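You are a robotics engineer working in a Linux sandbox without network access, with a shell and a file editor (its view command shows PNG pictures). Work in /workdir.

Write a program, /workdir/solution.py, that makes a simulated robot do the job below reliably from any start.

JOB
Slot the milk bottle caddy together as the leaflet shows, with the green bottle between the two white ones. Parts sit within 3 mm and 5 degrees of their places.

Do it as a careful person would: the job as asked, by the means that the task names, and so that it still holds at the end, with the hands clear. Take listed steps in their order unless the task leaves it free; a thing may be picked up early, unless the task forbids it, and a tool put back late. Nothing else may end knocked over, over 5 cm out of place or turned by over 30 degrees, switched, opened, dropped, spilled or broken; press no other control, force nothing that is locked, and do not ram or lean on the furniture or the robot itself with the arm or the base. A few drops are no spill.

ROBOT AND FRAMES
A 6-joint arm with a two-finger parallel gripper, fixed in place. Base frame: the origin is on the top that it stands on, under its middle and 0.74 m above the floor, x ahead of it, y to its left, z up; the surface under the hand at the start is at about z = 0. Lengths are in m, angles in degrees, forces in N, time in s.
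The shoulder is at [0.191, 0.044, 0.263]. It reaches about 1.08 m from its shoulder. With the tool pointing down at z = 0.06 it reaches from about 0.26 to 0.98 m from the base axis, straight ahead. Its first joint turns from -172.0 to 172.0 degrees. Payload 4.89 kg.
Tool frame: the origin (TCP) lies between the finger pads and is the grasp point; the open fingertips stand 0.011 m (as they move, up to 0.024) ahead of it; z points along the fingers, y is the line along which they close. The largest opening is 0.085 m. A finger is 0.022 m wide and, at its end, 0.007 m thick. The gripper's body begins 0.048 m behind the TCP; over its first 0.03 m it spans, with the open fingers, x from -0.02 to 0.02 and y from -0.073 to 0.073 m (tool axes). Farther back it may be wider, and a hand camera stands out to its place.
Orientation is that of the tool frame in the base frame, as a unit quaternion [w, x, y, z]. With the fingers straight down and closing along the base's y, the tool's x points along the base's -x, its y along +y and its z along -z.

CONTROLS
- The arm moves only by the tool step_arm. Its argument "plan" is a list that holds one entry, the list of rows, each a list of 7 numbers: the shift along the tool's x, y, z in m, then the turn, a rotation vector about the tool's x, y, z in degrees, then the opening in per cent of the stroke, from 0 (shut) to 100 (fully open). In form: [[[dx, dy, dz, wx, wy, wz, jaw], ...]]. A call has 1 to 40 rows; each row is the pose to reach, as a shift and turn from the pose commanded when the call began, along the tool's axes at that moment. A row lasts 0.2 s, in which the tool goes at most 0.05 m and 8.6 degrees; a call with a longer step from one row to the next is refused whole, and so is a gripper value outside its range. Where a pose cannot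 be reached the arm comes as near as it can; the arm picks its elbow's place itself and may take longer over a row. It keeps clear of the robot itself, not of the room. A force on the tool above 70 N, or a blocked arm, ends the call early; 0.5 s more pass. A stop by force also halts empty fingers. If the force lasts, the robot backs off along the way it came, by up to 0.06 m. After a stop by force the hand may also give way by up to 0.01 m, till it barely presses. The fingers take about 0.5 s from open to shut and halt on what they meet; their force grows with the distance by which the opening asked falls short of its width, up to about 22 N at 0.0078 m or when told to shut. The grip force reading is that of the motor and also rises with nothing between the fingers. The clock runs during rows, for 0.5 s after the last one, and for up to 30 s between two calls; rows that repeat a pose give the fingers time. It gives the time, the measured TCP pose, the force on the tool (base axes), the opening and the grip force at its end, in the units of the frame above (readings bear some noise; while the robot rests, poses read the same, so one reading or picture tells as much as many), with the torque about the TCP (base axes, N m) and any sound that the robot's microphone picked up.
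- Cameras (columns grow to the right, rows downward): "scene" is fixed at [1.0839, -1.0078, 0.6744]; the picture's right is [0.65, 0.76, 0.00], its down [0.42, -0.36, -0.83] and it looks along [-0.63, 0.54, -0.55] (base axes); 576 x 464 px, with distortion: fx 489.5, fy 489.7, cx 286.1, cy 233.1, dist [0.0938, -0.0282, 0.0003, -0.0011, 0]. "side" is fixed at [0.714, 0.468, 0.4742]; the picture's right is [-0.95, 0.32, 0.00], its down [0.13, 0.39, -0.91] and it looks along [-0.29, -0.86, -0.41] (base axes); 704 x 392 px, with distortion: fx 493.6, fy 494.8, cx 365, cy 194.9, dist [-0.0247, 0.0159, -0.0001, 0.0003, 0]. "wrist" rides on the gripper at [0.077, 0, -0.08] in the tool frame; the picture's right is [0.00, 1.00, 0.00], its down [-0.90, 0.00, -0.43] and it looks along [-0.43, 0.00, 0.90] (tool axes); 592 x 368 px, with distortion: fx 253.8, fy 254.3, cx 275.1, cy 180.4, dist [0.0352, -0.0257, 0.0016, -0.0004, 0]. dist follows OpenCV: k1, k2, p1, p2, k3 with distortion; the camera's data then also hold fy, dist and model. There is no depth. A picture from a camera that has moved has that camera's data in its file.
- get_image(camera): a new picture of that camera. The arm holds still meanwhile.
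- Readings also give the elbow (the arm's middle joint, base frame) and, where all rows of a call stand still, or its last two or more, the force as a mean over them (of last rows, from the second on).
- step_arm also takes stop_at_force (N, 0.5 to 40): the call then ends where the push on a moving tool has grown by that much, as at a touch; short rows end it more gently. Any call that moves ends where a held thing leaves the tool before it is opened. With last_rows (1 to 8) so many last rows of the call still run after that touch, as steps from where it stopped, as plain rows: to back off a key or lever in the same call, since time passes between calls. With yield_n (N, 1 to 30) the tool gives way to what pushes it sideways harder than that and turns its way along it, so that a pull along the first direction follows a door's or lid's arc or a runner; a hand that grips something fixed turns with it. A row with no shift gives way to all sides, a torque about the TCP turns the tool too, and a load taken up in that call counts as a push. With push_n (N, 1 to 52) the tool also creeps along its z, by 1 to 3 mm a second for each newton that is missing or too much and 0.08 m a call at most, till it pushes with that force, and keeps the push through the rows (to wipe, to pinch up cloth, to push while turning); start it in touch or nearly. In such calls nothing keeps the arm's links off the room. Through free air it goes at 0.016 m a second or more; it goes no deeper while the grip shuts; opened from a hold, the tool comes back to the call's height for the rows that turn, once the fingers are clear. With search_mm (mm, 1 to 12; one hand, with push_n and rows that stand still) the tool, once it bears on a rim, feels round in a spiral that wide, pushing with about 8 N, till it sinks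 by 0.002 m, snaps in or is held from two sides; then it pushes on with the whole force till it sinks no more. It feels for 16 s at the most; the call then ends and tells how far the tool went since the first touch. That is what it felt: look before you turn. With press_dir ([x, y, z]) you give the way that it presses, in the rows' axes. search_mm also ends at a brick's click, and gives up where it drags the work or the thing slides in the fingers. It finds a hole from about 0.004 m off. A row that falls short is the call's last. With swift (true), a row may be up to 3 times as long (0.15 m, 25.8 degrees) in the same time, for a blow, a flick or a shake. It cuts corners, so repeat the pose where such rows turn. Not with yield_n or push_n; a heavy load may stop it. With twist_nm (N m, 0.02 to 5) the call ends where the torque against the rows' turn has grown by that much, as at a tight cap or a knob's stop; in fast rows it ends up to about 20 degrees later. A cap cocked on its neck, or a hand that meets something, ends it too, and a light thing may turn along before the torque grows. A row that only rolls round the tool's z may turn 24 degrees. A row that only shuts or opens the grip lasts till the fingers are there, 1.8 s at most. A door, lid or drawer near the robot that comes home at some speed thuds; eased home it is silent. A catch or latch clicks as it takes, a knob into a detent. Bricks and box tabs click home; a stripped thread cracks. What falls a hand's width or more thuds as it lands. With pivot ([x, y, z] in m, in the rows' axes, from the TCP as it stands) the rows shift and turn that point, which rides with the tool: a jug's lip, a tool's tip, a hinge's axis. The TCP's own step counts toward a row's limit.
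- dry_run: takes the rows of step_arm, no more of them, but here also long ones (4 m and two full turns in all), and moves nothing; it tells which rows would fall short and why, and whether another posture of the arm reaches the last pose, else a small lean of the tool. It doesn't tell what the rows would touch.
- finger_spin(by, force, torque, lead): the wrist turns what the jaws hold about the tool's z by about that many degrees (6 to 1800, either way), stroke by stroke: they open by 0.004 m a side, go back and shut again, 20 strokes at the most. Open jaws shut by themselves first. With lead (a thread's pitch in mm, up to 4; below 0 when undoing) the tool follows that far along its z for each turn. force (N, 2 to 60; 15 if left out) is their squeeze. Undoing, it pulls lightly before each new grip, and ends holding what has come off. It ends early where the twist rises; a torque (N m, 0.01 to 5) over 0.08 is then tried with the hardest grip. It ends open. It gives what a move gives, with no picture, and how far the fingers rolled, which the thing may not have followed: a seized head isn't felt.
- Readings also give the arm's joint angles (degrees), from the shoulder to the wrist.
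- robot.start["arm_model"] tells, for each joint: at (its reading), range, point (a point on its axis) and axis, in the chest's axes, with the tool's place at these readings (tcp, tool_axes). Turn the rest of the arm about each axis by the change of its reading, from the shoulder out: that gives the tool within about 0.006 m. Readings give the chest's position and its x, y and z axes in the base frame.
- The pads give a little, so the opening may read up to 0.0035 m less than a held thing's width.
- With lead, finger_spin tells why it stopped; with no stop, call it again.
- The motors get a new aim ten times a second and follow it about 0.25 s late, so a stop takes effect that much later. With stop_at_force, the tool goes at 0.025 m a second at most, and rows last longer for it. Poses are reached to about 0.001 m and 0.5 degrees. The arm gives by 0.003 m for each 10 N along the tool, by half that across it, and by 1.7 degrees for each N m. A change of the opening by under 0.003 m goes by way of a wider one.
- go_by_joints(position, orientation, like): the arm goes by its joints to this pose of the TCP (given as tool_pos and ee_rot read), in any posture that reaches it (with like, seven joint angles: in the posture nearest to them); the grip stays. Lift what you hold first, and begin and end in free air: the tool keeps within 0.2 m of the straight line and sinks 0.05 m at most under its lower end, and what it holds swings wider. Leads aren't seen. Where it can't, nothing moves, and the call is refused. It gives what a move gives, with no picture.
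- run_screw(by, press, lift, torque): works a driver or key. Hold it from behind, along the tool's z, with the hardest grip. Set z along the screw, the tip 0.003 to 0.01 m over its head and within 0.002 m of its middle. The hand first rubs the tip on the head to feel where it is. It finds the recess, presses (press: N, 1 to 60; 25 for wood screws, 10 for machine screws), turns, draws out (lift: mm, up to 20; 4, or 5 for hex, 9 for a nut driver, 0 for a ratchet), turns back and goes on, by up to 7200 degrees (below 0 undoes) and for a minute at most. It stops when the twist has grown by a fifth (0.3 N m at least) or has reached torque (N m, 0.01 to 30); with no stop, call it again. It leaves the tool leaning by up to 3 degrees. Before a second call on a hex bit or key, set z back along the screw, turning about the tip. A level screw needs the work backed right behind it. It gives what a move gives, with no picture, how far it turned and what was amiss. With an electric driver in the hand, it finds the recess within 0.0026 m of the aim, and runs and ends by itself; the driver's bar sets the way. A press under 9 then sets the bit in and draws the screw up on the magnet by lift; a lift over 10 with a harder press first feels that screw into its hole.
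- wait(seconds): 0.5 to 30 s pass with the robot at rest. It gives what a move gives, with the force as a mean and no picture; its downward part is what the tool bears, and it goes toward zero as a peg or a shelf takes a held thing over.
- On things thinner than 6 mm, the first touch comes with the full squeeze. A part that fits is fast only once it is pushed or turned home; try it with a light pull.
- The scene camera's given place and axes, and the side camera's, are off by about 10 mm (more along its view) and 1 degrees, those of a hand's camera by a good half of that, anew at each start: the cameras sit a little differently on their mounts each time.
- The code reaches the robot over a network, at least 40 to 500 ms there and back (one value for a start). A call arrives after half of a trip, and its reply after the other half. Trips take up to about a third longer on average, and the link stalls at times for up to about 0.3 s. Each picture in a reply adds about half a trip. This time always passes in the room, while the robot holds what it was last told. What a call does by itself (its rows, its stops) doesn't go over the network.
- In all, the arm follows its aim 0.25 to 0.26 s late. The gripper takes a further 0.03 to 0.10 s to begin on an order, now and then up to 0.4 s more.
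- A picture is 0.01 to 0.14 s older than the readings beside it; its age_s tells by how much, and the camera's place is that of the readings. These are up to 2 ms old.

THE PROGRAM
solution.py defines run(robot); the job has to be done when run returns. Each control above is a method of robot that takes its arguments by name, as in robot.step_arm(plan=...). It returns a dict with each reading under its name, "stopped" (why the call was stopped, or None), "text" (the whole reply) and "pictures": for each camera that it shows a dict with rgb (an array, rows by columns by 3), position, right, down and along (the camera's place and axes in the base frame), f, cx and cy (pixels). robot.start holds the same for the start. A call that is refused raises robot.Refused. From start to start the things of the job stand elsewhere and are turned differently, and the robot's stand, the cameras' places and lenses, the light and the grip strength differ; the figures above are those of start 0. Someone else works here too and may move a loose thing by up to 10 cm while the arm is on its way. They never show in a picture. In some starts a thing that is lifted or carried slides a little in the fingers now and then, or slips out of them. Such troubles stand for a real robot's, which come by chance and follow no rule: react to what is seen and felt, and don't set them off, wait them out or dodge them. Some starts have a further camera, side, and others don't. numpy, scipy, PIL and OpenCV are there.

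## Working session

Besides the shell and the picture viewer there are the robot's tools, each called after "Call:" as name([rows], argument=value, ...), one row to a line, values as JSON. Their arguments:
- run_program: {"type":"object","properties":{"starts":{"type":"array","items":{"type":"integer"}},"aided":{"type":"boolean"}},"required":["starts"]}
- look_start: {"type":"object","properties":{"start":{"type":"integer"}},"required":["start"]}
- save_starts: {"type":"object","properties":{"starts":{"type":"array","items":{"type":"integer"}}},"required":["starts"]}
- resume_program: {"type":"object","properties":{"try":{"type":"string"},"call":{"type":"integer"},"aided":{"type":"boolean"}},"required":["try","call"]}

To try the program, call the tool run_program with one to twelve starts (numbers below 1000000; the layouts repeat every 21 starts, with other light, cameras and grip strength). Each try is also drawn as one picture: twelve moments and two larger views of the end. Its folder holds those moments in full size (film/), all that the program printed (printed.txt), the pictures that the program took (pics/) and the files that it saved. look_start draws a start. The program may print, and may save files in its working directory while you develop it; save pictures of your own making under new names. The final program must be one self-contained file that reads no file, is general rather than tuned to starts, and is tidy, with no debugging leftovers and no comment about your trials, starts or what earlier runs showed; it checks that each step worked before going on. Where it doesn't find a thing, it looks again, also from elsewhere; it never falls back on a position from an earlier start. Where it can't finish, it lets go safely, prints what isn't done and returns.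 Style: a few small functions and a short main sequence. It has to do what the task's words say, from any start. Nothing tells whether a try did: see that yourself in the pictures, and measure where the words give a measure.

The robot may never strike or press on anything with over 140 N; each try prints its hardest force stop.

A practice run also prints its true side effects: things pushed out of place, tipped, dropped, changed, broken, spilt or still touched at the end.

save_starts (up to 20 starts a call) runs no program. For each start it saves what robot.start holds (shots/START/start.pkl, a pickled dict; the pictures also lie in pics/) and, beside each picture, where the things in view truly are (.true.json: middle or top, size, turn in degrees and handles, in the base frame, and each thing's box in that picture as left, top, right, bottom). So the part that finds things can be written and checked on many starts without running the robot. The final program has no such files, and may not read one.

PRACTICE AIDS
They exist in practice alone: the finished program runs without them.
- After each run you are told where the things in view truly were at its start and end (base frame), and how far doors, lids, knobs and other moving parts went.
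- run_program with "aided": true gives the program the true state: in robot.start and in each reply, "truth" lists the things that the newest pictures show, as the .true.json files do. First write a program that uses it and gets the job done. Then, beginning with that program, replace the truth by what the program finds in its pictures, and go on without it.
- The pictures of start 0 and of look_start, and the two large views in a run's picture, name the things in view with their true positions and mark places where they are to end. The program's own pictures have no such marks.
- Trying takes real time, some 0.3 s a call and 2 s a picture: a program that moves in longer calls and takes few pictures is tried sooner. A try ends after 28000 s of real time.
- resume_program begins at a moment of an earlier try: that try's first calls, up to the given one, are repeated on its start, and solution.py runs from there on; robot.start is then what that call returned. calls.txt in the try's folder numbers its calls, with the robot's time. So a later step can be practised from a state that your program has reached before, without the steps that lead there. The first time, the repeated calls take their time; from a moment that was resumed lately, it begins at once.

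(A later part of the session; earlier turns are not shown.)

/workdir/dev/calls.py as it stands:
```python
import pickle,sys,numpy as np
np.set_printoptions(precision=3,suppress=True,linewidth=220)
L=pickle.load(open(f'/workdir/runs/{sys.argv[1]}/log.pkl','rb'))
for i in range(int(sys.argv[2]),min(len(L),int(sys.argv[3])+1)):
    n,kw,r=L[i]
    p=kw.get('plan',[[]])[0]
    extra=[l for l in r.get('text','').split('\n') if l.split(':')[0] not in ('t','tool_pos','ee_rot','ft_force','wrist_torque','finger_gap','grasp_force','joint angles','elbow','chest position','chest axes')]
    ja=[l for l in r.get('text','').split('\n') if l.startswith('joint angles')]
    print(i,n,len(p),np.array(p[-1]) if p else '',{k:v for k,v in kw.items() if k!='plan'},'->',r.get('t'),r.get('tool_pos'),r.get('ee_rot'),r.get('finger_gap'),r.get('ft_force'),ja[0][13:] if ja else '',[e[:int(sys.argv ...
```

```bash
cd /workdir && cat src/d_find.py src/e_ways.py src/f_hand.py
```

```text
# ---------------------------------------------------------------- finding things

CELL = 0.002
SEEN = 0.3
TABLE = (0.1, 0.62, -1.06, 0.16)
FLAT = turn('x', 90)
# How a part can rest: its pose on the support, and the height (mm) of the outline seen from above.
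RESTS = {'floor': [(mm(), 18)], 'board': [(mm(z=6) @ FLAT, 12)],
         'rail': [(mm(), 40), (mm(z=4) @ FLAT, 8)],
         'handle': [(mm(), 22), (mm(z=6) @ FLAT, 12)],
         'bottle': [(mm(), 100), (mm(z=25) @ FLAT, 25)]}


def level_grid(area, level, cell):
    x, y = np.meshgrid(np.arange(*area[:2], cell), np.arange(*area[2:], cell), indexing='ij')
    return np.dstack([x, y, np.full_like(x, level)])


def edge_maps(views, colour, grid):
    """For 24 directions: how clearly a thing of this colour ends that way at each cell of a level grid."""
    maps, total = np.zeros((24, *grid.shape[:2]), np.float32), 0
    for view in views:
        u = view.project(grid)
        weight = (view.shows(u) * (unit(view.T[:3, 3] - grid)[..., 2] ** 3)).astype(np.float32)
        rgb = cv2.GaussianBlur(view.colours(u), (0, 0), 0.6)
        gx, gy = np.gradient(rgb, axis=(0, 1))
        xx, yy, xy = ((a * b).sum(-1) for a, b in ((gx, gx), (gy, gy), (gx, gy)))
        alike, gain = likeness(rgb, colour), weight / (xx + yy + 0.05 ** 2)
        for k, a in enumerate(np.radians(np.arange(0, 360, 15, dtype=np.float32))):
            inside = np.roll(alike, (round(1.2 * np.cos(a)), round(1.2 * np.sin(a))), (0, 1))
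            maps[k] += np.maximum((xx - yy) * np.cos(2 * a) + 2 * xy * np.sin(2 * a), 0) * gain * inside
        total = total + weight
    return [cv2.GaussianBlur(m / (total + 0.3), (0, 0), 0.8) for m in maps]


def guesses(views, part, level, area, count):
    """The best places and turns for the outline, at height `level`, of a part that rests over the origin."""
    grid, pad = level_grid(area, level, CELL), 70
    maps = [np.pad(m, pad) for m in edge_maps(views, part.colour, grid)]
    X, _, out = visible_edges(part, np.array([0, 0, 10.0]))
    X, out = apply(part.T, X), out @ part.T[:3, :3].T
    keep = np.flatnonzero((abs(X[:, 2] - level) < 0.003) & (length(out[:, :2]) > 0.3))
    keep = keep[::len(keep) // 90 + 1]
    spots, ways = (X[keep, :2] @ (1, 1j)) / CELL, np.angle(out[keep, :2] @ (1, 1j), deg=True)
    upright = part.T[2, 2] > 0.9
    best, yaws = np.zeros(grid.shape[:2]), np.zeros(grid.shape[:2])
    for yaw in range(0, 360 if not upright else 1 if part.kind == 'bottle' else 180, 2):
        score = np.zeros(grid.shape[:2], np.float32)
        for spot, way in zip(spots * np.exp(1j * np.radians(yaw)) + pad * (1 + 1j), ways + yaw):
            i, j = round(spot.real), round(spot.imag)
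            score += maps[round(way / 15) % 24][i:i + score.shape[0], j:j + score.shape[1]]
        yaws, best = np.where(score > best, yaw, yaws), np.maximum(score, best)
    peaks = np.argwhere((best > 0) & (best == cv2.dilate(best, np.ones((13, 13)))))
    peaks = sorted(map(tuple, peaks), key=lambda at: -best[at])[:count]
    return [part.at(pose(grid[at] * (1, 1, 0)) @ turn('z', yaws[at]) @ part.T) for at in peaks]


def best_views(views, part, others, count):
    def worth(view):
        t = trace(view, part, others, 1)
        return len(t.points) * unit(view.T[:3, 3] - part.middle)[2] ** 2 if t else 0
    return sorted(views, key=worth, reverse=True)[:count]


def resting(views, kind, colour, area=TABLE, rests=1, supports=(2,)):
    """Guesses at where parts of a kind rest, on supports of these heights (mm)."""
    parts = []
    for (T, level), support in product(RESTS[kind][:rests], supports):
        T = pose(-(T @ MIDDLE[kind])[:3, 3] * (1, 1, 0)) @ mm(z=support) @ T
        parts += guesses(views, Part(kind, T, colour), (support + level) / 1000, area, 6)
    return parts


def confirmed(parts, views, others, spread=(4, 4, 3, 1, 1, 2)):
    """Those guesses that the pictures bear out and that lie apart from all else, fitted, the clearest first."""
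    rated, found = [], []
    for part in parts:
        motion, score = fit([part], best_views(views, part, others, 3), others, spread)
        rated.append((score, part.at(motion @ part.T)))
    for score, part in sorted(rated, key=lambda r: -r[0]):
        if score > SEEN and not any(part.overlaps(p) for p in others + found if p.kind in EDGES):
            found.append(part)
    return found


def printed_points(views):
    """Points in space where features match between two views."""
    sift, seen, points = cv2.SIFT_create(), [], [np.zeros((0, 3))]
    for view in views:
        spots, marks = sift.detectAndCompute(view.raw, view.clear.astype(np.uint8))
        if len(spots) > 2:
            flat = (np.array([s.pt for s in spots]) - view.centre) / view.focal
            flat = cv2.undistortPoints(flat[:, None], np.eye(3), view.dist)[:, 0]
            seen.append((view.T[:3, 3], unit(np.c_[flat, np.ones(len(flat))]) @ view.T[:3, :3].T, marks))
    for (p, rays_p, marks_p), (q, rays_q, marks_q) in combinations(seen, 2):
        pairs = [a for a, b in cv2.BFMatcher().knnMatch(marks_p, marks_q, 2) if a.distance < 0.75 * b.distance]
        a, b = rays_p[[m.queryIdx for m in pairs]], rays_q[[m.trainIdx for m in pairs]]
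        n = np.cross(a, b)
        reach = (np.cross(q - p, b) * n).sum(1) / np.maximum(length(n), 0.1) ** 2
        points.append((p + reach[:, None] * a)[(abs(unit(n) @ (q - p)) < 0.005) & (length(n) > 0.1) & (reach > 0.1)])
    return np.vstack(points)


def find_leaflet(views):
    """The leaning sheet as an obstacle, wide enough for wherever its unseen sides may end."""
    X = printed_points(views)
    X = X[(X[:, 2] > 0.03) & (X[:, 2] < 0.3)]
    rng, best = np.random.default_rng(0), X[:0]
    for _ in range(2000 if len(X) > 20 else 0):
        a, b, c = rng.choice(X, 3, replace=False)
        n = unit(np.cross(b - a, c - a))
        near = X[abs((X - a) @ n) < 0.005]
        if 0.4 < abs(n[2]) < 0.8 and len(near) > len(best):
            best = near
    if len(best) < 20:
        return None
    middle = best.mean(0)
    normal = np.linalg.svd(best - middle, full_matrices=False)[2][2]
    normal *= -np.sign(normal[2])
    across = unit(np.cross(normal, (0, 0, 1)))
    slope = np.cross(across, normal)
    leaflet = Part('leaflet', pose(middle - slope * middle[2] / slope[2], np.array([across, normal, slope]).T))
    low, high = np.percentile((best - middle) @ across, (1, 99))
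    leaflet.T = leaflet.T @ pose(((low + high) / 2, 0, 0))
    leaflet.boxes[0, 3] = max(0.215, 0.4 - (high - low) / 2)
    return leaflet


# ---------------------------------------------------------------- ways for the arm

SHOULDER = np.array([0.06, 0, 0.263])
Way = namedtuple('Way', 'cost grasp stage')
WIDTH = {'board': 0.036, 'rail': 0.008, 'handle': 0.013, 'bottle': 0.035}


class Trouble(Exception):
    """A step went wrong and may be tried again."""


class Stuck(Exception):
    """The job cannot be finished."""


def tool(yaw, lean):
    """The fingers pointing down; a positive lean raises the camera's side."""
    return turn('z', yaw) @ turn('y', 180 + lean)


def sight(target, R, distance):
    """The tool's pose, turned about as R is, that shows a point in the middle of the camera's free view."""
    return pose(target) @ R @ pose((0, 0, -distance)) @ turn('y', 10) @ pose(-MOUNT[:3, 3])


def arm(T):
    """Wrist and forearm as balls, the hand's heading unwound, and the margin to the joints' limits."""
    z = T[:3, 2]
    wrist = T[:3, 3] - 0.242 * z - SHOULDER
    first = np.arctan2(wrist[1], wrist[0]) - np.arcsin(min(1, 0.134 / np.hypot(*wrist[:2])))
    across = np.array([-np.sin(first), np.cos(first), 0])
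    back = unit(np.cross(across, z))
    bend = wrist + 0.1 * back
    fore = bend - 0.127 * across
    reach = length(fore)
    along = (0.425 ** 2 - 0.392 ** 2 + reach ** 2) / (2 * reach)
    elbow = (along * fore + np.sqrt(max(0, 0.425 ** 2 - along ** 2)) * np.cross(fore, across)) / reach
    links = np.vstack([np.linspace(wrist - 0.015 * back, bend + 0.015 * back, 4),
                       np.linspace(bend, fore - 0.02 * across, 4), np.linspace(fore, elbow, 8)]) + SHOULDER
    last = -np.degrees(np.arctan2(back @ T[:3, 1], back @ T[:3, 0]))
    rough = np.degrees(first) - last
    heading = rough + (np.degrees(np.arctan2(-T[0, 1], T[1, 1])) - rough + 180) % 360 - 180
    margin = min((173 - abs(last)) / 10, (0.812 - reach) / 0.015, (reach - 0.15) / 0.05,
                 (0.94 - abs(across @ z)) / 0.1, (length((T[:3, 3] - SHOULDER)[:2]) - 0.22) / 0.04)
    return np.c_[links, np.full(len(links), 0.043)], heading, margin


def slack(poses, gap, parts, held=None, gripping=False):
    """For each pose, the clearance as a share of what is wanted: 1 is ample, 0 touches."""
    hand, balls, margins = hand_balls(round(max(gap, 0), 3)), [], []
    finger = (hand[:, 3] < 0.0085) & gripping
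    if held:
        hand = np.vstack([hand, moved(held.T, part_balls(held.kind))])
        finger = np.r_[finger, np.zeros(len(hand) - len(finger), bool)]
    for T in poses:
        links, _, margin = arm(T)
        balls.append(np.vstack([moved(T, hand) + np.outer(finger, (0, 0, 0.003, 0)), links]))
        margins.append(margin)
    wanted = np.r_[np.where(finger, 0.004, 0.015), np.full(len(links), 0.04)]
    return np.minimum(margins, (room(np.vstack(balls), parts).reshape(len(poses), -1) / wanted).min(1))


def blend(A, B):
    """The poses from A (0) to B (1), turning the way that the last joint can, and the angle between them."""
    a, b = arm(A)[1], arm(B)[1]
    start, end = turn('z', -a) @ pose(R=A[:3, :3]), turn('z', -b) @ pose(R=B[:3, :3])
    tilt = np.r_[0, 0, 0, rotvec(inv(start) @ end)]

    def at(s):
        return pose(A[:3, 3] + s * (B - A)[:3, 3]) @ turn('z', a + s * (b - a)) @ start @ twist(s * tilt)
    return at, abs(b - a) + np.degrees(length(tilt))


def between(A, B, step, degrees):
    at, angle = blend(A, B)
    count = int(max(length((B - A)[:3, 3]) / step, angle / degrees)) + 1
    return [at((i + 1) / count) for i in range(count)]


def route(A, B, gap, parts, held):
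    """The corners of a short way from A to B that keeps clear of the parts."""
    at, rng = blend(A, B)[0], np.random.default_rng(0)
    corners = [mm(z=z) @ T for T in (A, B) for z in (25, 60, 110, 170)]
    for s, r, inward, up in rng.uniform((0, -0.3, -0.08, 0), (1, 1.3, 0.2, 0.2), (60, 4)):
        p = at(s)[:3, 3]
        corners.append(pose(p - inward * unit(p * (1, 1, 0)) + (0, 0, up), at(np.clip(r, 0, 1))[:3, :3]))
    corners = [A, B] + [T for T, s in zip(corners, slack(corners, gap, parts, held)) if s > 0.5]
    least = min(0.15, slack([A], gap, parts, held)[0] - 0.02)
    places = np.array([np.r_[T[:3, 3], 0.003 * arm(T)[1], 0.17 * T[:3, 2]] for T in corners])
    cost, checked = length(places[:, None] - places) + 0.05, set()
    for _ in range(400):
        total, before = dijkstra(cost, indices=0, return_predecessors=True)
        way = [1]
        while way[0]:
            way.insert(0, before[way[0]])
        legs = set(zip(way, way[1:])) - checked
        if not legs:
            break
        for i, j in legs:
            s = slack(between(corners[i], corners[j], 0.015, 4), gap, parts, held)
            cost[i, j] += 0.5 * (np.maximum(1 - s, 0) ** 2).sum() + 1000 * (s.min() < least)
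        checked |= legs
    if legs or total[1] > 1000:
        raise Trouble('the arm has no clear way')
    return [corners[i] for i in way[1:]]


@lru_cache(None)
def grasps(kind):
    """Poses of the tool in a part's frame, each with a small cost."""
    def tips(place, yaw, lean):
        return place @ tool(yaw, lean) @ pose((0, 0, -tip(WIDTH[kind])))

    if kind == 'board':
        return [(abs(lean) / 500, tips(turn('z', face) @ mm(0, y, 113) @ turn('x', -90), -90, lean)) for face in (0, 180)
                for lean, y in ((0, -4.5), (-20, -0.7), (15, -1.6), (45, 3.3), (90, 0), (-35, 1.8))]
    if kind == 'bottle':
        return [(lean / 150, tips(mm(z=93), yaw, lean) @ mm(z=10)) for yaw in range(0, 360, 15) for lean in (0, 15, 30)]
    return [(abs(x) / 75 + abs(lean - 12) / 75 + z / 40, tips(mm(x, 0, z + lean / 5), yaw, lean))
            for x in (0, -25, 25) for yaw in (0, 180) for lean in (12, 0, 25) for z in ((7, 20) if kind == 'rail' else (3.5,))]


class Planner:
    """Rates ways to move a part among the other things."""

    def __init__(self, part, others):
        self.part, self.others, self.rated = part, others, {}

    def strain(self, T):
        """0 where the hand has ample room at this pose of the tool and over it; infinite where it has none."""
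        key = (T.round(4) + 0.0).tobytes()
        if key not in self.rated:
            gap = WIDTH[self.part.kind] + 0.016
            ease = slack([T, mm(z=40) @ T], gap, self.others, gripping=True).min() if T[2, 2] < -0.6 else 0
            self.rated[key] = max(0, 1 / ease - 1) if ease > 0.05 else np.inf
        return self.rated[key]

    def best_goal(self, grasp, goals, hand):
        """The cost and pose of the best goal for the part in this grasp, from this pose of the hand."""
        costs = [self.strain(T @ grasp) + abs(arm(T @ grasp)[1] - arm(hand)[1]) / 2000 for T in goals]
        return min(costs), goals[np.argmin(costs)]

    def way(self, goals, stages):
        """The cost of the best way to a goal, its first grasp, and its first stage if it has one."""
        costs, holds = zip(*grasps(self.part.kind))
        poses = [self.part.T] + goals + [T for _, T in stages]
        strain = np.array([[self.strain(T @ grasp) for grasp in holds] for T in poses])
        moves = strain[:, None] + strain + costs + 1
        extra = [0] * (1 + len(goals)) + [cost for cost, _ in stages]
        total, before = dijkstra(moves.min(-1) + extra, indices=0, return_predecessors=True)
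        first = last = 1 + total[1:1 + len(goals)].argmin()
        while before[first] > 0:
            first = before[first]
        return Way(total[last], holds[moves[0, first].argmin()], poses[first] if first > len(goals) else None)


# ---------------------------------------------------------------- the hand

class Hand:
    def __init__(self, robot):
        self.robot, self.reply, self.opening = robot, robot.start, 0.085
        self.bias, self.fix, self.white = np.eye(4), np.eye(4), None

    @property
    def T(self):
        w, x, y, z = self.reply['ee_rot']
        return pose(self.reply['tool_pos'], Rotation.from_quat([x, y, z, w]).as_matrix()) @ self.bias

    @property
    def gap(self):
        return self.reply['finger_gap']

    def look(self):
        """A new view. The camera's given place also corrects the reading of the tool's pose."""
        view = View(self.robot.get_image(camera='wrist')['pictures']['wrist'], self.gap, self.fix, self.white)
        self.bias = self.bias @ inv(self.T) @ view.given @ inv(MOUNT)
        return view

    def follow(self, path, **options):
        """Moves through the poses. Returns why it was stopped, if it was."""
        while path:
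            steps = [inv(self.T) @ T for T in path[:40]]
            rows = [[*S[:3, 3].tolist(), *np.degrees(rotvec(S)).tolist(), self.opening / 0.00085] for S in steps]
            rows = list(takewhile(lambda row: length(row[3:6]) < 150, rows))
            self.reply, path = self.robot.step_arm(plan=[rows], **options), path[len(rows):]
            if self.reply['stopped']:
                return self.reply['stopped']
        return None

    def move(self, T, step=0.015):
        stopped = self.follow(between(self.T, T, step, 6))
        if stopped or length((T - self.T)[:3, 3]) > 0.01:
            raise Trouble(stopped or 'the arm fell short')

    def rise(self, height):
        self.move(mm(z=height) @ self.T, 0.008)

    def feel(self, shift, force):
        """Shifts slowly until something resists."""
        self.follow(between(self.T, shift @ self.T, 0.002, 1), stop_at_force=force)

    def over(self, T):
        """How far (mm) the tool is above a pose."""
        return 1000 * (self.T[2, 3] - T[2, 3])

    def settle(self, T, points):
        """Goes to a pose and trims it until these points, which ride with the tool, are right over their places."""
        self.move(T, 0.008)
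        for tolerance in np.linspace(0.0004, 0.0008, 8):
            miss = (apply(T, points) - apply(self.T, points)) * (1, 1, 0)
            if length(miss).max() < tolerance:
                break
            self.move(T if length(miss - miss.mean(0)).max() > 0.0004 else pose(miss.mean(0)) @ self.T)

    def open(self, opening):
        self.opening = min(opening, 0.085)
        self.follow([self.T] * 2)

    def grips(self, kind):
        return self.opening == 0 and abs(self.gap - WIDTH[kind]) < 0.004
```

```bash
cd /workdir && cat src/g_job.py; cat dev/tail.py; cat build.sh
```

```text
# ---------------------------------------------------------------- the job

# The leaflet's steps after the floor: the part, its colour and its seats on the floor.
STEPS = [('board', 'walnut', [mm(x, 0, 6) @ turn('z', 90) for x in (-99, 99)]),
         ('rail', 'white', [mm(0, y, 30) for y in (-33.5, 33.5)]),
         ('bottle', 'white', [mm(x, 0, 6) for x in (-60, 60)]),
         ('bottle', 'green', [mm(z=6)]),
         ('handle', 'oak', [mm(z=127)])]
# Heights (mm) over its place at which a part is carried, is lined up, counts as in, and may be let go of to look;
# and the points that must line up.
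Entry = namedtuple('Entry', 'hover lined_up seated caught points')
ENTRY = {'board': Entry(40, 16, 4, 7, [(-25, 0, 0), (25, 0, 0)]), 'bottle': Entry(85, 19, 5, 8, [(0, 0, 0)]),
         'rail': Entry(90, 52, 6, 15, [(-99, 0, 20), (99, 0, 20)]), 'handle': Entry(55, 34, 4, 12, [(-99, 0, 10), (99, 0, 10)]),
         'lying': Entry(35, 10, 4, 8, [(0, 0, 55)])}
NUDGES = [(0, 0), (0, 0), (1.3, 0), (-1.3, 0), (0, 1.3), (0, -1.3), (2.5, 0), (-2.5, 0), (0, 2.5), (0, -2.5)]
# Points on the table, with the yaw, lean and distance from which the survey looks at them.
SURVEY = [(0.34, -0.78, 35, 0, 0.42), (0.44, -0.68, 35, 0, 0.42), (0.2, -0.62, 0, 30, 0.5), (0.41, -0.48, 0, 0, 0.42),
          (0.2, -0.42, 0, 30, 0.5), (0.31, -0.28, 0, 0, 0.42), (0.42, -0.16, 0, 0, 0.42), (0.34, -0.02, 0, 0, 0.42)]
# How far (mm, degrees) things may be off: lying on the table, and sliding or swinging between the pads.
LEVEL = np.array([4, 4, 0.3, 0.03, 0.03, 2])
SLIDE = {'board': (3, 0.4, 3, 0.5, 5, 0.5), 'bottle': (2, 0.4, 3, 1, 3, 0.01),
         'rail': (1, 0.3, 7, 0.3, 0.5, 0.3), 'handle': (1, 0.3, 5, 0.3, 0.5, 0.3)}


def alike_poses(kind, T):
    return [T @ turn('z', yaw) for yaw in range(0, 360, 15 if kind == 'bottle' else 180)]


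def misfit(part, T):
    """How far (m) a part's farthest point is from where it would be in a pose, or in one just like it."""
    X = part_balls(part.kind)[:, :3]
    return min(length(apply(part.T, X) - apply(U, X)).max() for U in alike_poses(part.kind, T))


class Scene:
    """Keeps track of the things on the table and moves the hand among them."""

    def __init__(self, robot):
        self.hand, self.random = Hand(robot), np.random.default_rng(0)
        self.caddy, self.loose, self.blocks, self.views = [], [], [], []
        # Until the leaflet is found, the hand keeps out of the whole back of the table.
        self.leaflets = [Part('leaflet', mm(280, y, 0) @ turn('z', 90) @ turn('x', -30)) for y in (-400, -700)]
        self.held = self.grasp = None

    @property
    def floor(self):
        return self.caddy[0]

    def things(self, *but):
        return [p for p in self.caddy + self.loose + self.blocks + self.leaflets if p not in but]

    def carried(self, T=np.eye(4)):
        """The held part with the tool at this pose."""
        return self.held and self.held.at(T @ inv(self.grasp))

    def check_grip(self):
        if self.held:
            self.held.T = self.hand.T @ inv(self.grasp)
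            if not self.hand.grips(self.held.kind):
                raise Trouble(f'the {self.held.kind} slipped out of the fingers')

    def move(self, T, step=0.015):
        self.hand.move(T, step)
        self.check_grip()

    def go(self, T):
        for corner in route(self.hand.T, T, self.hand.gap, self.things(self.held), self.carried()):
            self.move(corner, 0.03)

    def look(self):
        view = self.hand.look()
        self.check_grip()
        view.held = [self.carried(self.hand.T)] if self.held else []
        return view

    def look_from(self, poses):
        """A view from the first of these poses that has room."""
        ease = slack(poses, self.hand.gap, self.things(self.held), self.carried())
        self.go(poses[np.minimum(ease, 1).argmax()])
        return self.look()

    def look_around(self, place, yaws, distance):
        """Views of a place from several sides. What the hand holds stays upright."""
        level = turn('z', -arm(self.hand.T)[1]) @ pose(R=self.hand.T[:3, :3]) @ turn('y', -10)
        leans = [level] if self.held else [tool(0, lean) for lean in (20, 5, -15)]
        return [self.look_from([sight(place, turn('z', yaw + aside) @ R, distance + farther) for farther in (0, 0.06)
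                                for aside in (0, 20, -20, 45, -45) for R in leans]) for yaw in yaws]

    def look_aside(self, part, hover):
        """A view from beside a pose of the tool, where most of a part shows past the hand and what it holds."""
        lens, across, ahead = self.views[-1], hover[:3, 1], np.cross(hover[:3, 1], (0, 0, 1))

        def shown(T):
            camera = T @ MOUNT @ self.hand.fix
            X = apply(part.T, visible_edges(part, camera[:3, 3])[0])
            u = lens.project(X, camera)
            blocking = self.things(part, self.held) + ([self.carried(T)] if self.held else [])
            hidden = np.any([p.hides(X, camera[:3, 3], 0) for p in blocking], axis=0)
            return (lens.shows(u) & (u[:, 1] < 200) & ~hidden).sum() / length(camera[:3, 3] - part.middle) ** 0.5

        poses = [pose((a * across + b * ahead + (0, 0, up)) / 1000) @ hover
                 for a in (-110, -60, 60, 110) for b in (-70, 0, 70) for up in (20, 70)]
        return self.look_from(sorted(poses, key=shown, reverse=True))

    def scan(self):
        """Looks over the whole table, a little differently each time."""
        self.go(pose((0, 0, max(0, 0.32 - self.hand.T[2, 3]))) @ self.hand.T)
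        stations = SURVEY + self.random.uniform(-1, 1, (len(SURVEY), 5)) * (0.02, 0.02, 15, 4, 0) * bool(self.views)
        self.views = [self.look_from([sight((x, y, 0), tool(yaw, lean + more), distance) for more in (0, 8, -8)])
                      for x, y, yaw, lean, distance in stations[::1 if self.hand.T[1, 3] < -0.4 else -1]]

    def note_leaflet(self):
        leaflet = find_leaflet(self.views)
        if leaflet:
            self.leaflets = [leaflet]

    def measure_camera(self):
        """Finds the floor and measures the camera's place on it. False if the views do not agree."""
        self.scan()
        self.hand.white = table_colour(self.views)
        for view in self.views:
            view.adjust(self.hand.fix, self.hand.white)
        self.note_leaflet()
        guessed = resting(self.views, 'floor', 'walnut')
        self.caddy = confirmed(guessed, self.views, self.leaflets, (6, 6, 12, 0.1, 0.1, 2))[:1]
        if not self.caddy:
            return False
        self.floor.T[2, 3] = 0
        near = self.look_around(self.floor.T[:3, 3] + (0, 0, 0.02), (60, -20, -100, -190), 0.25)
        self.views += near
        self.hand.fix = calibrate(self.floor, self.views, self.leaflets, self.hand.fix, self.hand.white)
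        self.note_leaflet()
        return min(agreement([trace(view, self.floor, self.leaflets, 2)]) for view in near) > SEEN

    def survey(self):
        if not any(self.measure_camera() for _ in range(3)):
            raise Stuck("the caddy's floor was not found")
        missing = []
        for kind, colour, seats in STEPS:
            found = confirmed(resting(self.views, kind, colour), self.views, self.things())[:len(seats)]
            self.loose += found
            missing += [Part(kind, self.floor.T, colour) for _ in seats[len(found):]]
        for part in missing:
            self.loose.append(part.at(self.search(part)))
        self.blocks = [Part('blocks', p.T) for p in self.loose if p.kind == 'rail']

    def search(self, part, hints=()):
        """The pose of a part that is not where it was thought to be: close by, else anywhere on the table."""
        x, y, _ = part.middle
        others = self.things(part, self.held, *(self.caddy if part is self.floor else []))
        for area in ((x - 0.2, x + 0.2, y - 0.2, y + 0.2), TABLE, TABLE):
            if area is TABLE and not self.held:
                self.scan()
                views = self.views
            else:
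                views = self.look_around(np.array([x, y, 0.03]), self.random.uniform(-20, 20) + np.array([60, 0, -60]), 0.33)
            guessed = resting(views, part.kind, part.colour, area, rests=2, supports=(2, 18))
            found = confirmed([part.at(T) for T in hints] + guessed, views, others, (5, 5, 6, 5, 5, 3))
            if found:
                return found[0].T
        raise Stuck(f'a {part.colour} {part.kind} was not found')

    def refit(self, part, views, spread):
        motion, score = fit([part], views, self.things(part), spread)
        if score > SEEN:
            part.T = motion @ part.T
        return score > SEEN

    def shift_caddy(self, motion):
        for part in self.caddy:
            part.T = motion @ part.T

    def refit_caddy(self, views, spread=LEVEL):
        frame = [p for p in self.caddy if p.colour == 'walnut']
        motion, score = fit(frame, views, self.things(self.held, *frame), spread)
        if score > SEEN:
            self.shift_caddy(motion)
        return score > SEEN

    def find_caddy(self):
        """Finds the caddy again after it has been moved."""
        T = min(alike_poses('floor', self.search(self.floor)), key=lambda T: length(rotvec(inv(T) @ self.floor.T)))
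        level = pose(T[:3, 3] * (1, 1, 0) + self.floor.T[:3, 3] * (0, 0, 1)) @ turn('z', np.degrees(np.arctan2(T[1, 0], T[0, 0])))
        self.shift_caddy(level @ inv(self.floor.T))

    def refit_held(self, view, spread):
        """Measures how the part sits between the pads, where it can slide and swing."""
        closing = self.hand.T[:3, 1]
        level = unit(np.cross(closing, (0, 0, 1)))
        frame = pose(apply(self.hand.T, np.array([0, 0, 0.015])), np.array([level, closing, np.cross(level, closing)]).T)
        view = copy(view)
        view.held = []
        motion, score = fit([self.held], [view], self.things(self.held), spread, frame, reach=16)
        if score > SEEN:
            self.held.T = motion @ self.held.T
            self.grasp = inv(self.held.T) @ self.hand.T

    def gone(self, part, views):
        """Whether the views should show a part and do not."""
        others = self.things(part)
        shown = sum(len(t.points) for t in (trace(view, part, others, 1) for view in views) if t)
        return shown > 60 and fit([part], views, others, (3, 3, 2, 1, 1, 2))[1] < SEEN / 2


class Job(Scene):
    """Moves the parts."""

    def plan(self, part, seat, spare):
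        """The best way to a seat. A board may be laid on the floor or stood in a spare seat, and taken again."""
        def on_floor(seats):
            return [self.floor.T @ U for S in seats for U in alike_poses(part.kind, S)]

        stages = []
        if part.kind == 'board':
            lying = [(abs(x) / 250, self.floor.T @ mm(x, 0, 24) @ turn('z', yaw) @ FLAT @ mm(z=-55))
                     for x in (0, -50, 50) for yaw in range(0, 360, 30)]
            stages = [(cost, T) for cost, T in lying if room(part.at(T).balls, self.things(part, self.floor)).min() > 0.015]
            stages += [(0.5, T) for T in on_floor(spare)]
        return Planner(part, self.things(part)).way(on_floor([seat]), stages)

    def approach(self, part, grasp):
        """Brings the open hand over a part and measures where the part and its neighbours are."""
        self.hand.open(WIDTH[part.kind] + 0.016)
        hover = mm(z=45) @ part.T @ grasp
        views = [self.look_aside(part, hover), self.look_from([hover])]
        for other in self.loose:
            if other is not part and length(other.middle - part.middle) < 0.2 and self.gone(other, views):
                before, other.T = other.T, self.search(other, [other.T])
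                if misfit(other, before) > 0.01:
                    raise Trouble(f'a {other.kind} nearby has been moved')
                views[1] = self.look_from([hover])
        spread = (3, 3, 2, 1, 1, 0.01 if part.kind == 'bottle' else 2)
        if not self.refit(part, views, spread) or agreement([trace(views[1], part, self.things(part), 2)]) < 0.7 * SEEN:
            raise Trouble(f'the {part.kind} is not where it was')

    def pick(self, part, grasp):
        self.approach(part, grasp)
        hand, T = self.hand, part.T @ grasp
        hand.settle(mm(z=22) @ T, np.array([(0, 0, 0.02)]))
        hand.feel(mm(z=-hand.over(T)), 4)
        if hand.over(T) > 7:
            raise Trouble(f'the fingers met something beside the {part.kind}')
        hand.open(0)
        if not hand.grips(part.kind):
            raise Trouble(f'the fingers missed the {part.kind}')
        taken = inv(part.T) @ hand.T
        offset = inv(taken) @ grasp
        centring = twist(np.r_[offset[:3, 3], rotvec(offset)] * (0, 1, 0, 1, 0, 1))
        self.held, self.grasp, self.taken_from = part, taken @ centring, part.T
        self.refit_held(self.look(), (1.5, 0.3, 0.3, 0.2, 0.3, 0.3))

    def hover_over(self, goals, height):
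        """Carries the held part over the best of these poses on the floor, and checks where the floor is."""
        for _ in range(3):
            planner = Planner(self.held, self.things(self.held))
            cost, T = planner.best_goal(self.grasp, [self.floor.T @ S for S in goals], self.hand.T)
            if cost == np.inf:
                break
            goal, hover = inv(self.floor.T) @ T, mm(z=height) @ T @ self.grasp
            views = [self.look_aside(self.floor, hover), self.look_from([hover])]
            self.refit_held(views[1], SLIDE[self.held.kind])
            if self.refit_caddy(views):
                return goal
            self.find_caddy()
        raise Trouble(f'the {self.held.kind} cannot be brought over its place')

    def lower(self, goal, entry):
        """Lines the held part up and lowers it; where it lands on a rim, tries again a little aside."""
        hand, part = self.hand, self.held
        for attempt, nudge in enumerate(NUDGES):
            self.move(mm(z=entry.lined_up) @ self.floor.T @ goal @ self.grasp, 0.008)
            view = self.look()
            self.refit_held(view, SLIDE[part.kind])
            self.refit_caddy([view], LEVEL / 4)
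            T = self.floor.T @ mm(*nudge) @ goal @ self.grasp
            hand.settle(mm(z=entry.lined_up) @ T, apply(inv(self.grasp), np.divide(entry.points, 1000)))
            hand.feel(mm(z=-hand.over(T) - 7), 8)
            self.check_grip()
            if hand.over(T) < (entry.caught if attempt else entry.seated):
                return
            hand.rise(entry.lined_up - hand.over(T))
        raise Trouble(f'the {part.kind} does not go in')

    def release(self):
        """Lets go and rises clear of the part."""
        part, self.held = self.held, None
        self.hand.open(WIDTH[part.kind] + 0.012)
        self.hand.rise(45)

    def place(self, part, goals):
        lying = abs(goals[0][2, 2]) < 0.5
        entry = ENTRY['lying' if lying else part.kind]
        self.move(mm(z=30) @ self.hand.T, 0.008)
        goal = self.hover_over(goals, entry.hover)
        self.lower(goal, entry)
        part.T = self.floor.T @ goal
        self.release()
        if not lying:
            views = [self.look(), self.look_aside(part, self.hand.T)]
            self.refit_caddy(views)
            part.T = self.floor.T @ goal
            if not self.refit(part, views, (1.5, 1.5, 6, 2, 2, 0.01 if part.kind == 'bottle' else 1)):
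                raise Trouble(f'the {part.kind} is not seen in its seat')

    def let_go(self):
        """Frees the hand: what it still holds goes back to where it came from."""
        if self.held and self.hand.grips(self.held.kind):
            T = self.taken_from @ self.grasp
            self.go(mm(z=30) @ T)
            self.hand.settle(mm(z=20) @ T, np.zeros((1, 3)))
            self.hand.feel(mm(z=-26), 5)
            self.check_grip()
        if self.held:
            self.release()
        else:
            self.hand.open(max(self.hand.gap + 0.008, self.hand.opening))
            self.hand.rise(30)

    def make_room(self):
        """Pushes the leaflet back a little while it rests on the floor or stands right against it."""
        for _ in range(2):
            leaflet = self.leaflets[0]
            back = unit(leaflet.T[:3, 1] * (1, 1, 0))
            corners = apply(self.floor.T, np.array(list(product((-0.12, 0.12), (-0.047, 0.047), (0.018,)))))
            overlap = apply(inv(leaflet.T), corners)[:, 1].max() / (leaflet.T[:3, 1] @ back)
            if len(self.leaflets) > 1 or overlap < -0.005:
                return
            tips = apply(leaflet.T, np.array([0, 0, 0.06])) - 0.036 * back
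            self.hand.open(0)
            self.go(pose(tips + (0, 0, tip(0))) @ tool(np.degrees(np.arctan2(back[1], back[0])), 0))
            self.hand.feel(pose(back * (0.025 + min(overlap + 0.022, 0.055))), 12)
            self.hand.move(pose((0, 0, 0.04) - 0.06 * back) @ self.hand.T)
            self.scan()
            self.note_leaflet()

    def assemble(self, kind, colour, seats):
        """Puts one part into the seat that is hardest to get at, and returns the seats that are left."""
        part = min((p for p in self.loose if (p.kind, p.colour) == (kind, colour)),
                   key=lambda p: length(p.middle - self.floor.middle))
        seat = max(seats, key=lambda seat: self.plan(part, seat, [S for S in seats if S is not seat]).cost)
        spare = [S for S in seats if S is not seat]
        for _ in range(10):
            before, way = part.T, self.plan(part, seat, spare)
            if way.cost == np.inf:
                raise Stuck(f'the hand has no room to move the {colour} {kind}')
            goals = alike_poses(kind, seat) if way.stage is None else [inv(self.floor.T) @ way.stage]
            try:
                self.pick(part, way.grasp)
                self.place(part, goals)
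            except Trouble as why:
                print(f'Trying again: {why}.')
                self.let_go()
                part.T = self.search(part, [before] + [self.floor.T @ S for S in seats])
            if misfit(part, self.floor.T @ seat) < 0.0028:
                part.T = self.floor.T @ seat
                self.loose.remove(part)
                self.caddy.append(part)
                return spare
        raise Stuck(f'the {colour} {kind} did not go into its seat')

    def check(self):
        """Looks at the finished caddy from two sides, and names the parts that are not in their seats."""
        views = self.look_around(self.floor.T[:3, 3] + (0, 0, 0.07), (40, -50), 0.3)
        self.refit_caddy(views)
        amiss = []
        for part in self.caddy[1:]:
            seat = part.T
            if not self.refit(part, views, (1.5, 1.5, 4, 1, 1, 0.01)) or misfit(part, seat) > 0.003:
                amiss.append(f'{part.colour} {part.kind}')
        if amiss:
            raise Stuck('not seen in its seat: ' + ', '.join(amiss))


def run(robot):
    job = Job(robot)
    try:
        job.survey()
        job.make_room()
        for kind, colour, seats in STEPS:
            while seats:
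                seats = job.assemble(kind, colour, seats)
        job.check()
        print('The caddy is together.')
    except (Stuck, Trouble, robot.Refused) as why:
        with suppress(Trouble, robot.Refused):
            job.let_go()
        print(f'Not finished: {why}. Still loose:', ', '.join(f'{p.colour} {p.kind}' for p in job.loose) or 'nothing')


# ======================= development only
import pickle, time, traceback
np.set_printoptions(precision=1, suppress=True, linewidth=200)
_run, _T = run, open('trace.txt', 'w')
class Recorder:
    def __init__(s, robot):
        s.r, s.start, s.Refused, s.log, s.truth, s.t = robot, robot.start, robot.Refused, [('start', {}, robot.start)], [], 0
    def __getattr__(s, name):
        def call(**kw):
            r = getattr(s.r, name)(**kw)
            e = dict(r)
            if name == 'get_image':
                s.truth = r.get('truth', [])
                e['pictures'] = {c: dict(p, rgb=cv2.imencode('.png', p['rgb'])[1]) for c, p in r['pictures'].items()}
            s.t = r.get('t', s.t)
            s.log.append((name, kw, e))
            if r.get('stopped') and 'as much as was asked' not in r['stopped']: say('   stop', r['stopped'][:90], r.get('ft_force'))
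            snd = [l for l in r.get('text', '').split('\n') if 'sound' in l or 'heard' in l]
            if snd: say('   SOUND', snd)
            return r
        return call
def say(*a):
    print(f'[{len(REC.log) - 1} {REC.t:.0f}]', *a, file=_T, flush=True)
NAMES = {'floor': 'caddy floor', 'board': 'caddy end board', 'rail': 'caddy side rail', 'handle': 'caddy handle'}
def err(p):
    c = (p.T @ (mm(z=73) if p.kind == 'board' else MIDDLE[p.kind]))[:3, 3]
    ts = [t for t in REC.truth if t['name'] == NAMES.get(p.kind, f'{p.colour} milk bottle')]
    if not ts: return f'{p.kind}@{c * 1000}'
    t = min(ts, key=lambda t: length(c - t['centre']))
    yaw = (np.degrees(np.arctan2(p.T[1, 0], p.T[0, 0])) - t['yaw'] + 90) % 180 - 90
    return f"{p.kind} err {(c - t['centre']) * 1000} yaw {0 if p.kind == 'bottle' else yaw:.1f} tilt {np.degrees(np.arccos(min(1, p.T[2, 2]))):.1f}/{t['tilt']}"
_fit = fit
SCORES = []
def fit(parts, views, others, spread, frame=None, reach=10):
    m, s = _fit(parts, views, others, spread, frame, reach)
    c = parts[0].middle
    SCORES.append(f'{s:.2f} d{(apply(m, c) - c) * 1000} r{np.degrees(length(rotvec(m))):.1f}')
    FITS.append((len(REC.log) - 1, [(p.kind, p.colour, p.T.copy()) for p in parts], [v.call for v in views],
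                 [(p.kind, p.colour, p.T.copy()) for p in others], spread, frame, reach, m, s))
    return m, s
FITS, STATES = [], []
_look = Hand.look
def _l(self):
    v = _look(self); v.call = len(REC.log) - 1
    return v
Hand.look = _l
_slook = Scene.look
def _sl(self):
    v = _slook(self)
    STATES.append((v.call, [(p.kind, p.colour, p.T.copy()) for p in self.things()], self.held and (self.held.kind, self.held.colour, self.held.T.copy()), self.hand.fix.copy(), self.hand.white))
    return v
Scene.look = _sl
def wrap(cls, name, before=None, after=None):
    f = getattr(cls, name)
    def g(self, *a, **k):
        if before: say(name, before(self, *a, **k))
        try:
            r = f(self, *a, **k)
        except Exception as e:
            say(name, 'raised', repr(e)); raise
        if after: say(name, '->', after(self, r, *a, **k))
        return r
    setattr(cls, name, g)
wrap(Scene, 'refit', after=lambda s, r, p, *a: f'{SCORES[-1]} {err(p)}')
wrap(Scene, 'refit_caddy', after=lambda s, r, *a: f'{SCORES[-1]} {err(s.floor)}')
wrap(Scene, 'refit_held', after=lambda s, r, *a: f'{SCORES[-1]} {err(s.held)} gap {s.hand.gap}')
wrap(Scene, 'search', before=lambda s, p, *a: f'{p.colour} {p.kind}', after=lambda s, r, p, *a: err(p.at(r)))
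wrap(Scene, 'measure_camera', after=lambda s, r: f'{r} fix {s.hand.fix[:3, 3] * 1000} leaflets {len(s.leaflets)}')
wrap(Scene, 'survey', after=lambda s, r: [f'{p.kind}{p.middle * 1000}' for p in s.caddy + s.loose])
wrap(Job, 'plan', after=lambda s, r, p, *a: f"{p.kind} cost {r.cost:.2f} g{[i for i, g in enumerate(grasps(p.kind)) if g[1] is r.grasp]} stage {r.stage is not None}")
wrap(Job, 'pick', before=lambda s, p, g: f'==== {p.colour} {p.kind}')
wrap(Job, 'let_go', before=lambda s: '')
wrap(Job, 'check', before=lambda s: '')
_feel = Hand.feel
def _f(self, shift, force):
    T = shift @ self.T; _feel(self, shift, force)
    say(f"feel left {(self.T - T)[:3, 3] * 1000} r {np.degrees(rotvec(self.T @ inv(T)))} gap {self.gap}")
Hand.feel = _f
_settle = Hand.settle
def _s(self, T, points):
    n = len(REC.log); _settle(self, T, points)
    say('settle', len(REC.log) - n, ((apply(self.T, points) - apply(T, points)) * 1000).ravel())
Hand.settle = _s
def run(robot):
    global REC
    REC = Recorder(robot)
    REC.log[0] = ('start', {}, {k: v for k, v in robot.start.items() if k != 'pictures'})
    t0 = time.process_time()
    try:
        _run(REC)
    except Exception:
        print(traceback.format_exc()[-900:])
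    finally:
        print(f'calls {len(REC.log)} t {REC.t:.0f} cpu {time.process_time() - t0:.0f}')
        pickle.dump(REC.log, open('log.pkl', 'wb')); pickle.dump((STATES, FITS), open('fits.pkl', 'wb'))
#!/bin/sh
cd /workdir
cat src/[a-y]_*.py > solution.py
[ "$1" = dev ] && cat dev/tail.py >> solution.py
python3 -m py_compile solution.py && wc -l solution.py
```

```bash
cd /workdir && cat runs/010_start3/trace.txt | cut -c1-190 | head -120; echo ------; cat runs/010_start8/trace.txt | cut -c1-200; python3 dev/calls.py 010_start8 20 27 400
```

```text
[25 41] measure_camera -> True fix [-0.3 -0.8 -3. ] leaflets 1
[25 41] survey -> ['floor[ 318.  -443.4    8.9]', 'board[ 357.7 -872.     9.2]', 'board[ 366.4 -744.     9.3]', 'rail[ 419.1 -155.4   24.1]', 'rail[413.  -95.7  24.3]', 'bottle[ 506.1 -720.2
[25 41] plan -> board cost 2.09 g[0] stage True
[25 41] plan -> board cost 2.09 g[0] stage True
[25 41] plan -> board cost 2.09 g[0] stage True
[25 41] pick ==== walnut board
[30 60] refit -> 0.75 d[-0.4  0.4  0.6] r0.4 board err [ 1.1 -0.8 -0.1] yaw 0.1 tilt 90.0/90
[35 65] settle 5 [-0.4  0.   0. ]
[36 68] feel left [0.4 0.9 0. ] r [-0.  0. -0.] gap 0.0519
[38 69] refit_held -> 0.62 d[-0.1 -0.5  0.2] r0.4 board err [0.4 0.  0.4] yaw 0.1 tilt 90.1/90 gap 0.0361
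[43 77] refit_held -> 0.52 d[ 0.  -0.6 -0. ] r0.3 board err [ 1.  -0.1  0.6] yaw 0.4 tilt 90.1/90 gap 0.0361
[43 77] refit_caddy -> 0.80 d[ 0.4 -0.1  0.2] r0.1 floor err [ 1.4 -0.5  0. ] yaw 0.0 tilt 0.1/0
[45 79] refit_held -> 0.43 d[ 0.2  0.7 -0.4] r0.7 board err [ 0.7 -0.   0.2] yaw -0.3 tilt 89.3/90 gap 0.0361
[45 79] refit_caddy -> 0.77 d[-0.5 -0.2  0. ] r0.0 floor err [ 0.9 -0.7  0.1] yaw 0.0 tilt 0.1/0
[53 85] settle 8 [0.5 0.1 1. ]
[54 88] feel left [0.5 0.8 7.6] r [-0.1 -0.1 -0. ] gap 0.0361
[56 90] plan -> board cost 1.09 g[3] stage False
[56 90] pick ==== walnut board
[61 96] refit -> 0.60 d[ 0.7  0.9 -0.9] r0.4 board err [ 1.4  0.2 -0.8] yaw 0.4 tilt 90.0/90
[63 99] settle 2 [ 0.2 -0.4 -0.4]
[64 102] feel left [-0.2 -0.2 -0. ] r [0. 0. 0.] gap 0.0521
[66 103] refit_held -> 0.51 d[-0.2 -0.3  0.2] r0.3 board err [ 0.6 -1.  -0.6] yaw 0.3 tilt 90.1/90 gap 0.0363
[67 104] let_go 
[69 108] search walnut board
[76 122] search -> board err [ 1.   0.  -0.6] yaw 0.1 tilt 90.2/90
[76 122] plan -> board cost 1.09 g[3] stage False
[76 122] pick ==== walnut board
[81 131] refit -> 0.59 d[-0.1 -0.   0. ] r0.2 board err [ 0.9  0.  -0.5] yaw 0.3 tilt 90.1/90
[84 134] settle 3 [ 0.  -0.3 -0.1]
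[85 137] feel left [-0.7  0.3 -0.3] r [-0.  0.  0.] gap 0.0523
[87 138] refit_held -> 0.50 d[0.3 0.2 0.1] r0.2 board err [ 0.4 -0.8 -0.6] yaw 0.1 tilt 90.2/90 gap 0.036
[93 148] refit_held -> 0.67 d[ 0.3  0.2 -0.1] r0.6 board err [ 1.2 -0.1  0.6] yaw -0.0 tilt 0.5/0 gap 0.036
[93 148] refit_caddy -> 0.78 d[ 0.3 -0.2  0.1] r0.0 floor err [ 1.2 -0.9  0.2] yaw -0.0 tilt 0.1/0
[95 150] refit_held -> 0.61 d[0.1 0.  0. ] r0.1 board err [ 0.7 -0.1  0.5] yaw -0.1 tilt 0.2/0 gap 0.036
[95 150] refit_caddy -> 0.62 d[ 0.1  0.2 -0. ] r0.0 floor err [ 1.3 -0.7  0.2] yaw -0.0 tilt 0.1/0
[96 151] settle 1 [-0.1  0.1  0.  -0.3  0.   0.1]
[97 154] feel left [0.5 0.5 7.3] r [-0.3  0.  -0. ] gap 0.036
[102 158] refit_caddy -> 0.42 d[ 0.8  0.5 -0. ] r0.1 floor err [ 1.1 -0.2  0.2] yaw 0.1 tilt 0.1/0
[102 158] refit -> 0.61 d[-0.7 -0.1 -0.2] r0.2 board err [ 0.9 -0.4  0.1] yaw 0.0 tilt 0.1/0
[102 158] plan -> board cost 2.09 g[0] stage True
[102 158] plan -> board cost 2.09 g[0] stage True
[102 158] pick ==== walnut board
[107 165] refit -> 0.76 d[-0.3  0.6  1.3] r0.3 board err [ 0.5 -0.6  0.5] yaw 0.3 tilt 90.1/90
[112 170] settle 5 [-0.  -0.3 -0.8]
[113 173] feel left [-0.9  0.3  0.5] r [-0.1  0.  -0. ] gap 0.0517
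[115 175] refit_held -> 0.61 d[ 0.   0.2 -0.1] r0.2 board err [0.9 0.2 0.6] yaw 0.4 tilt 90.0/90 gap 0.0362
[121 189] refit_held -> 0.49 d[-0.1  0.  -4.2] r3.9 board err [ 1.2 -0.2 -0.1] yaw -0.0 tilt 86.1/86 gap 0.0362
[121 189] refit_caddy -> 0.68 d[-0.7  0.4 -0. ] r0.0 floor err [0.4 0.2 0.2] yaw 0.1 tilt 0.1/0
[123 191] refit_held -> 0.45 d[ 0.  -0.  -0.1] r0.1 board err [ 1.2  0.  -0.2] yaw -0.0 tilt 89.7/90 gap 0.0362
[123 191] refit_caddy -> 0.79 d[ 0.1  0.1 -0. ] r0.1 floor err [0.5 0.3 0.2] yaw 0.0 tilt 0.1/0
[125 193] settle 2 [ 0.3  0.2 -1.3]
[126 195] feel left [-1.9 -1.4  7.3] r [-0.2 -0.2 -0.1] gap 0.0362
[128 198] plan -> board cost 1.09 g[3] stage False
[128 198] pick ==== walnut board
[133 203] refit -> 0.62 d[-1.5 -0.5 -0.3] r0.3 board err [ 1.4 -0.3 -0. ] yaw -0.2 tilt 89.9/90
[136 206] settle 3 [ 0.4 -0.3  1.7]
[137 208] feel left [-0.6  0.6 17.9] r [-0.  0.  0.] gap 0.052
[137 208] pick raised Trouble('the fingers met something beside the board')
[137 208] let_go 
[139 210] search walnut board
[145 219] search -> board err [ 1.3 -0.7 -0.1] yaw -0.1 tilt 89.8/90
[145 219] plan -> board cost 1.09 g[3] stage False
[145 219] pick ==== walnut board
[151 232] refit -> 0.62 d[-0.2 -0.1 -0.6] r0.7 board err [ 1.  -0.7 -0.9] yaw 0.1 tilt 90.4/90
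[153 234] settle 2 [ 0.4 -0.  -0.2]
[154 235] feel left [ 0.   0.  21.7] r [-0.  0. -0.] gap 0.052
[154 235] pick raised Trouble('the fingers met something beside the board')
[154 235] let_go 
[156 238] search walnut board
[162 246] search -> board err [ 1.3 -0.5 -0.3] yaw 0.1 tilt 90.3/90
[162 246] plan -> board cost 1.09 g[3] stage False
[162 246] pick ==== walnut board
[167 257] refit -> 0.62 d[-0.2  0.  -0.2] r0.4 board err [ 1.1 -0.5 -0.5] yaw 0.0 tilt 90.2/90
[169 259] settle 2 [ 0.2 -0.2  1.2]
[170 261] feel left [-0.8 -0.6 21.2] r [-0.1  0.1 -0. ] gap 0.0518
[170 261] pick raised Trouble('the fingers met something beside the board')
[170 261] let_go 
[172 263] search walnut board
[178 272] search -> board err [ 1.3 -0.7 -0.3] yaw -0.1 tilt 89.9/90
[178 272] plan -> board cost 1.09 g[3] stage False
[178 272] pick ==== walnut board
[184 284] refit -> 0.62 d[-0.3  0.3  0.1] r0.5 board err [ 1.  -0.4 -0.3] yaw -0.1 tilt 90.1/90
[189 289] settle 5 [-0.5  0.3  1.8]
[190 290] feel left [-0.8 -0.8 20.2] r [ 0. -0.  0.] gap 0.052
[190 290] pick raised Trouble('the fingers met something beside the board')
[190 290] let_go 
[192 293] search walnut board
[198 301] search -> board err [ 1.1 -0.6 -0.6] yaw -0.1 tilt 89.8/90
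[198 301] plan -> board cost 1.09 g[3] stage False
[198 301] pick ==== walnut board
[204 314] refit -> 0.62 d[0.  0.1 0.4] r0.5 board err [ 1.1 -0.5 -0.3] yaw 0.0 tilt 90.2/90
[206 316] settle 2 [-0.4  0.1 -0.2]
[207 317] feel left [ 0.1  0.1 20.6] r [-0.1  0.  -0.1] gap 0.052
[207 317] pick raised Trouble('the fingers met something beside the board')
[207 317] let_go 
[209 320] search walnut board
[215 328] search -> board err [ 1.1 -1.  -0.6] yaw -0.1 tilt 89.7/90
[215 328] plan -> board cost 1.09 g[3] stage False
[215 328] pick ==== walnut board
[220 338] refit -> 0.63 d[-0.1  0.7  0.5] r0.5 board err [ 1.  -0.3 -0.2] yaw 0.0 tilt 90.2/90
[224 342] settle 4 [-0.2 -0.4 -0. ]
[225 343] feel left [ 0.4  0.3 20.3] r [ 0. -0. -0.] gap 0.0518
[225 343] pick raised Trouble('the fingers met something beside the board')
[225 343] let_go 
[227 346] search walnut board
[233 355] search -> board err [ 1.  -0.7 -0.8] yaw -0.1 tilt 89.8/90
[233 355] plan -> board cost 1.09 g[3] stage False
[233 355] pick ==== walnut board
[239 368] refit -> 0.62 d[0.1 0.1 0.2] r0.5 board err [ 1.1 -0.6 -0.7] yaw -0.2 tilt 90.0/90
[241 370] settle 2 [-0.1  0.4  2.4]
[242 372] feel left [-1.6 -1.  19.8] r [-0.  0.  0.] gap 0.0517
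[242 372] pick raised Trouble('the fingers met something beside the board')
[242 372] let_go 
[244 374] search walnut board
[250 382] search -> board err [ 1.4 -0.6  0.1] yaw 0.1 tilt 90.2/90
[250 382] plan -> board cost 1.09 g[3] stage False
[250 382] pick ==== walnut board
[255 394] refit -> 0.62 d[-0.3  0.7  0.2] r0.5 board err [1.1 0.1 0.3] yaw -0.0 tilt 90.1/90
[261 399] settle 6 [ 0.2 -0.3 -2.2]
[262 400] feel left [ 0.1  0.1 19.9] r [-0. -0. -0.] gap 0.0515
------
[24 39] measure_camera raised Trouble('the arm fell short')
[24 39] survey raised Trouble('the arm fell short')
[24 39] let_go 
[26 41] let_go raised Trouble('the arm fell short')
20 step_arm 14 [  0.08   -0.108   0.044 -39.62    0.055  69.111 100.   ] {} -> 31.7 [0.3733, -0.4626, 0.1472] [-0.254, 0.166, 0.952, 0.045] 0.0854 [0.1, 0.0, 0.1]  [-61.5, 33.1, 0.0, 91.6, 101.3, 109.3, -37.7] ["joints allow a turn about the tool's z of: [210.0, -130.0]"]
21 get_image 0  {'camera': 'wrist'} -> None None None None None  
22 step_arm 14 [  0.08   -0.112   0.046 -40.049   0.048  69.402 100.   ] {} -> 35.3 [0.2494, -0.5376, 0.1482] [-0.166, 0.74, 0.621, 0.196] 0.0854 [0.1, 0.2, 0.6]  [-87.0, 34.9, 0.0, 86.7, 92.3, 83.7, 11.3] ["joints allow a turn about the tool's z of: [160.0, -180.0]"]
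23 get_image 0  {'camera': 'wrist'} -> None None None None None  
24 step_arm 16 [  0.097  -0.113   0.057 -45.      0.285  78.053 100.   ] {} -> 39.2 [0.1682, -0.4221, 0.1472] [-0.002, 0.965, 0.003, 0.262] 0.0854 [0.0, -0.4, -0.2]  [-110.3, 8.2, 0.0, 133.4, 129.8, 61.8, 66.3] ["out of reach, approached as far as the arm can: row 15 (row 15: the arm would meet the robot's body; short by 0.008 m and 5.0 degrees)", "joints allow a turn about the tool's z of: [100.0, -240.0]"]
25 step_arm 2 [  0.   0.  -0.   0.   0.   0. 100.] {} -> 40.1 [0.1684, -0.4221, 0.1471] [-0.002, 0.965, 0.003, 0.262] 0.0854 [0.0, 0.4, -0.1]  [-110.3, 8.2, 0.0, 133.4, 129.7, 61.8, 66.3] ['mean force: [-0.21, -0.24, 0.16]', "joints allow a turn about the tool's z of: [100.0, -240.0]"]
26 step_arm 4 [  0.015  -0.     -0.026   0.      0.      0.    100.   ] {} -> 41.1 [0.1684, -0.4219, 0.1543] [-0.002, 0.965, 0.003, 0.262] 0.0854 [0.4, 0.1, 0.8]  [-110.3, 7.2, 0.0, 133.0, 128.3, 61.8, 66.3] ["out of reach, approached as far as the arm can: row 2 (row 2: the arm would meet the robot's body; short by 0.007 m and 0.0 degrees)", "joints allow a turn about the tool's z of: [100.0, -240.0]"]
```

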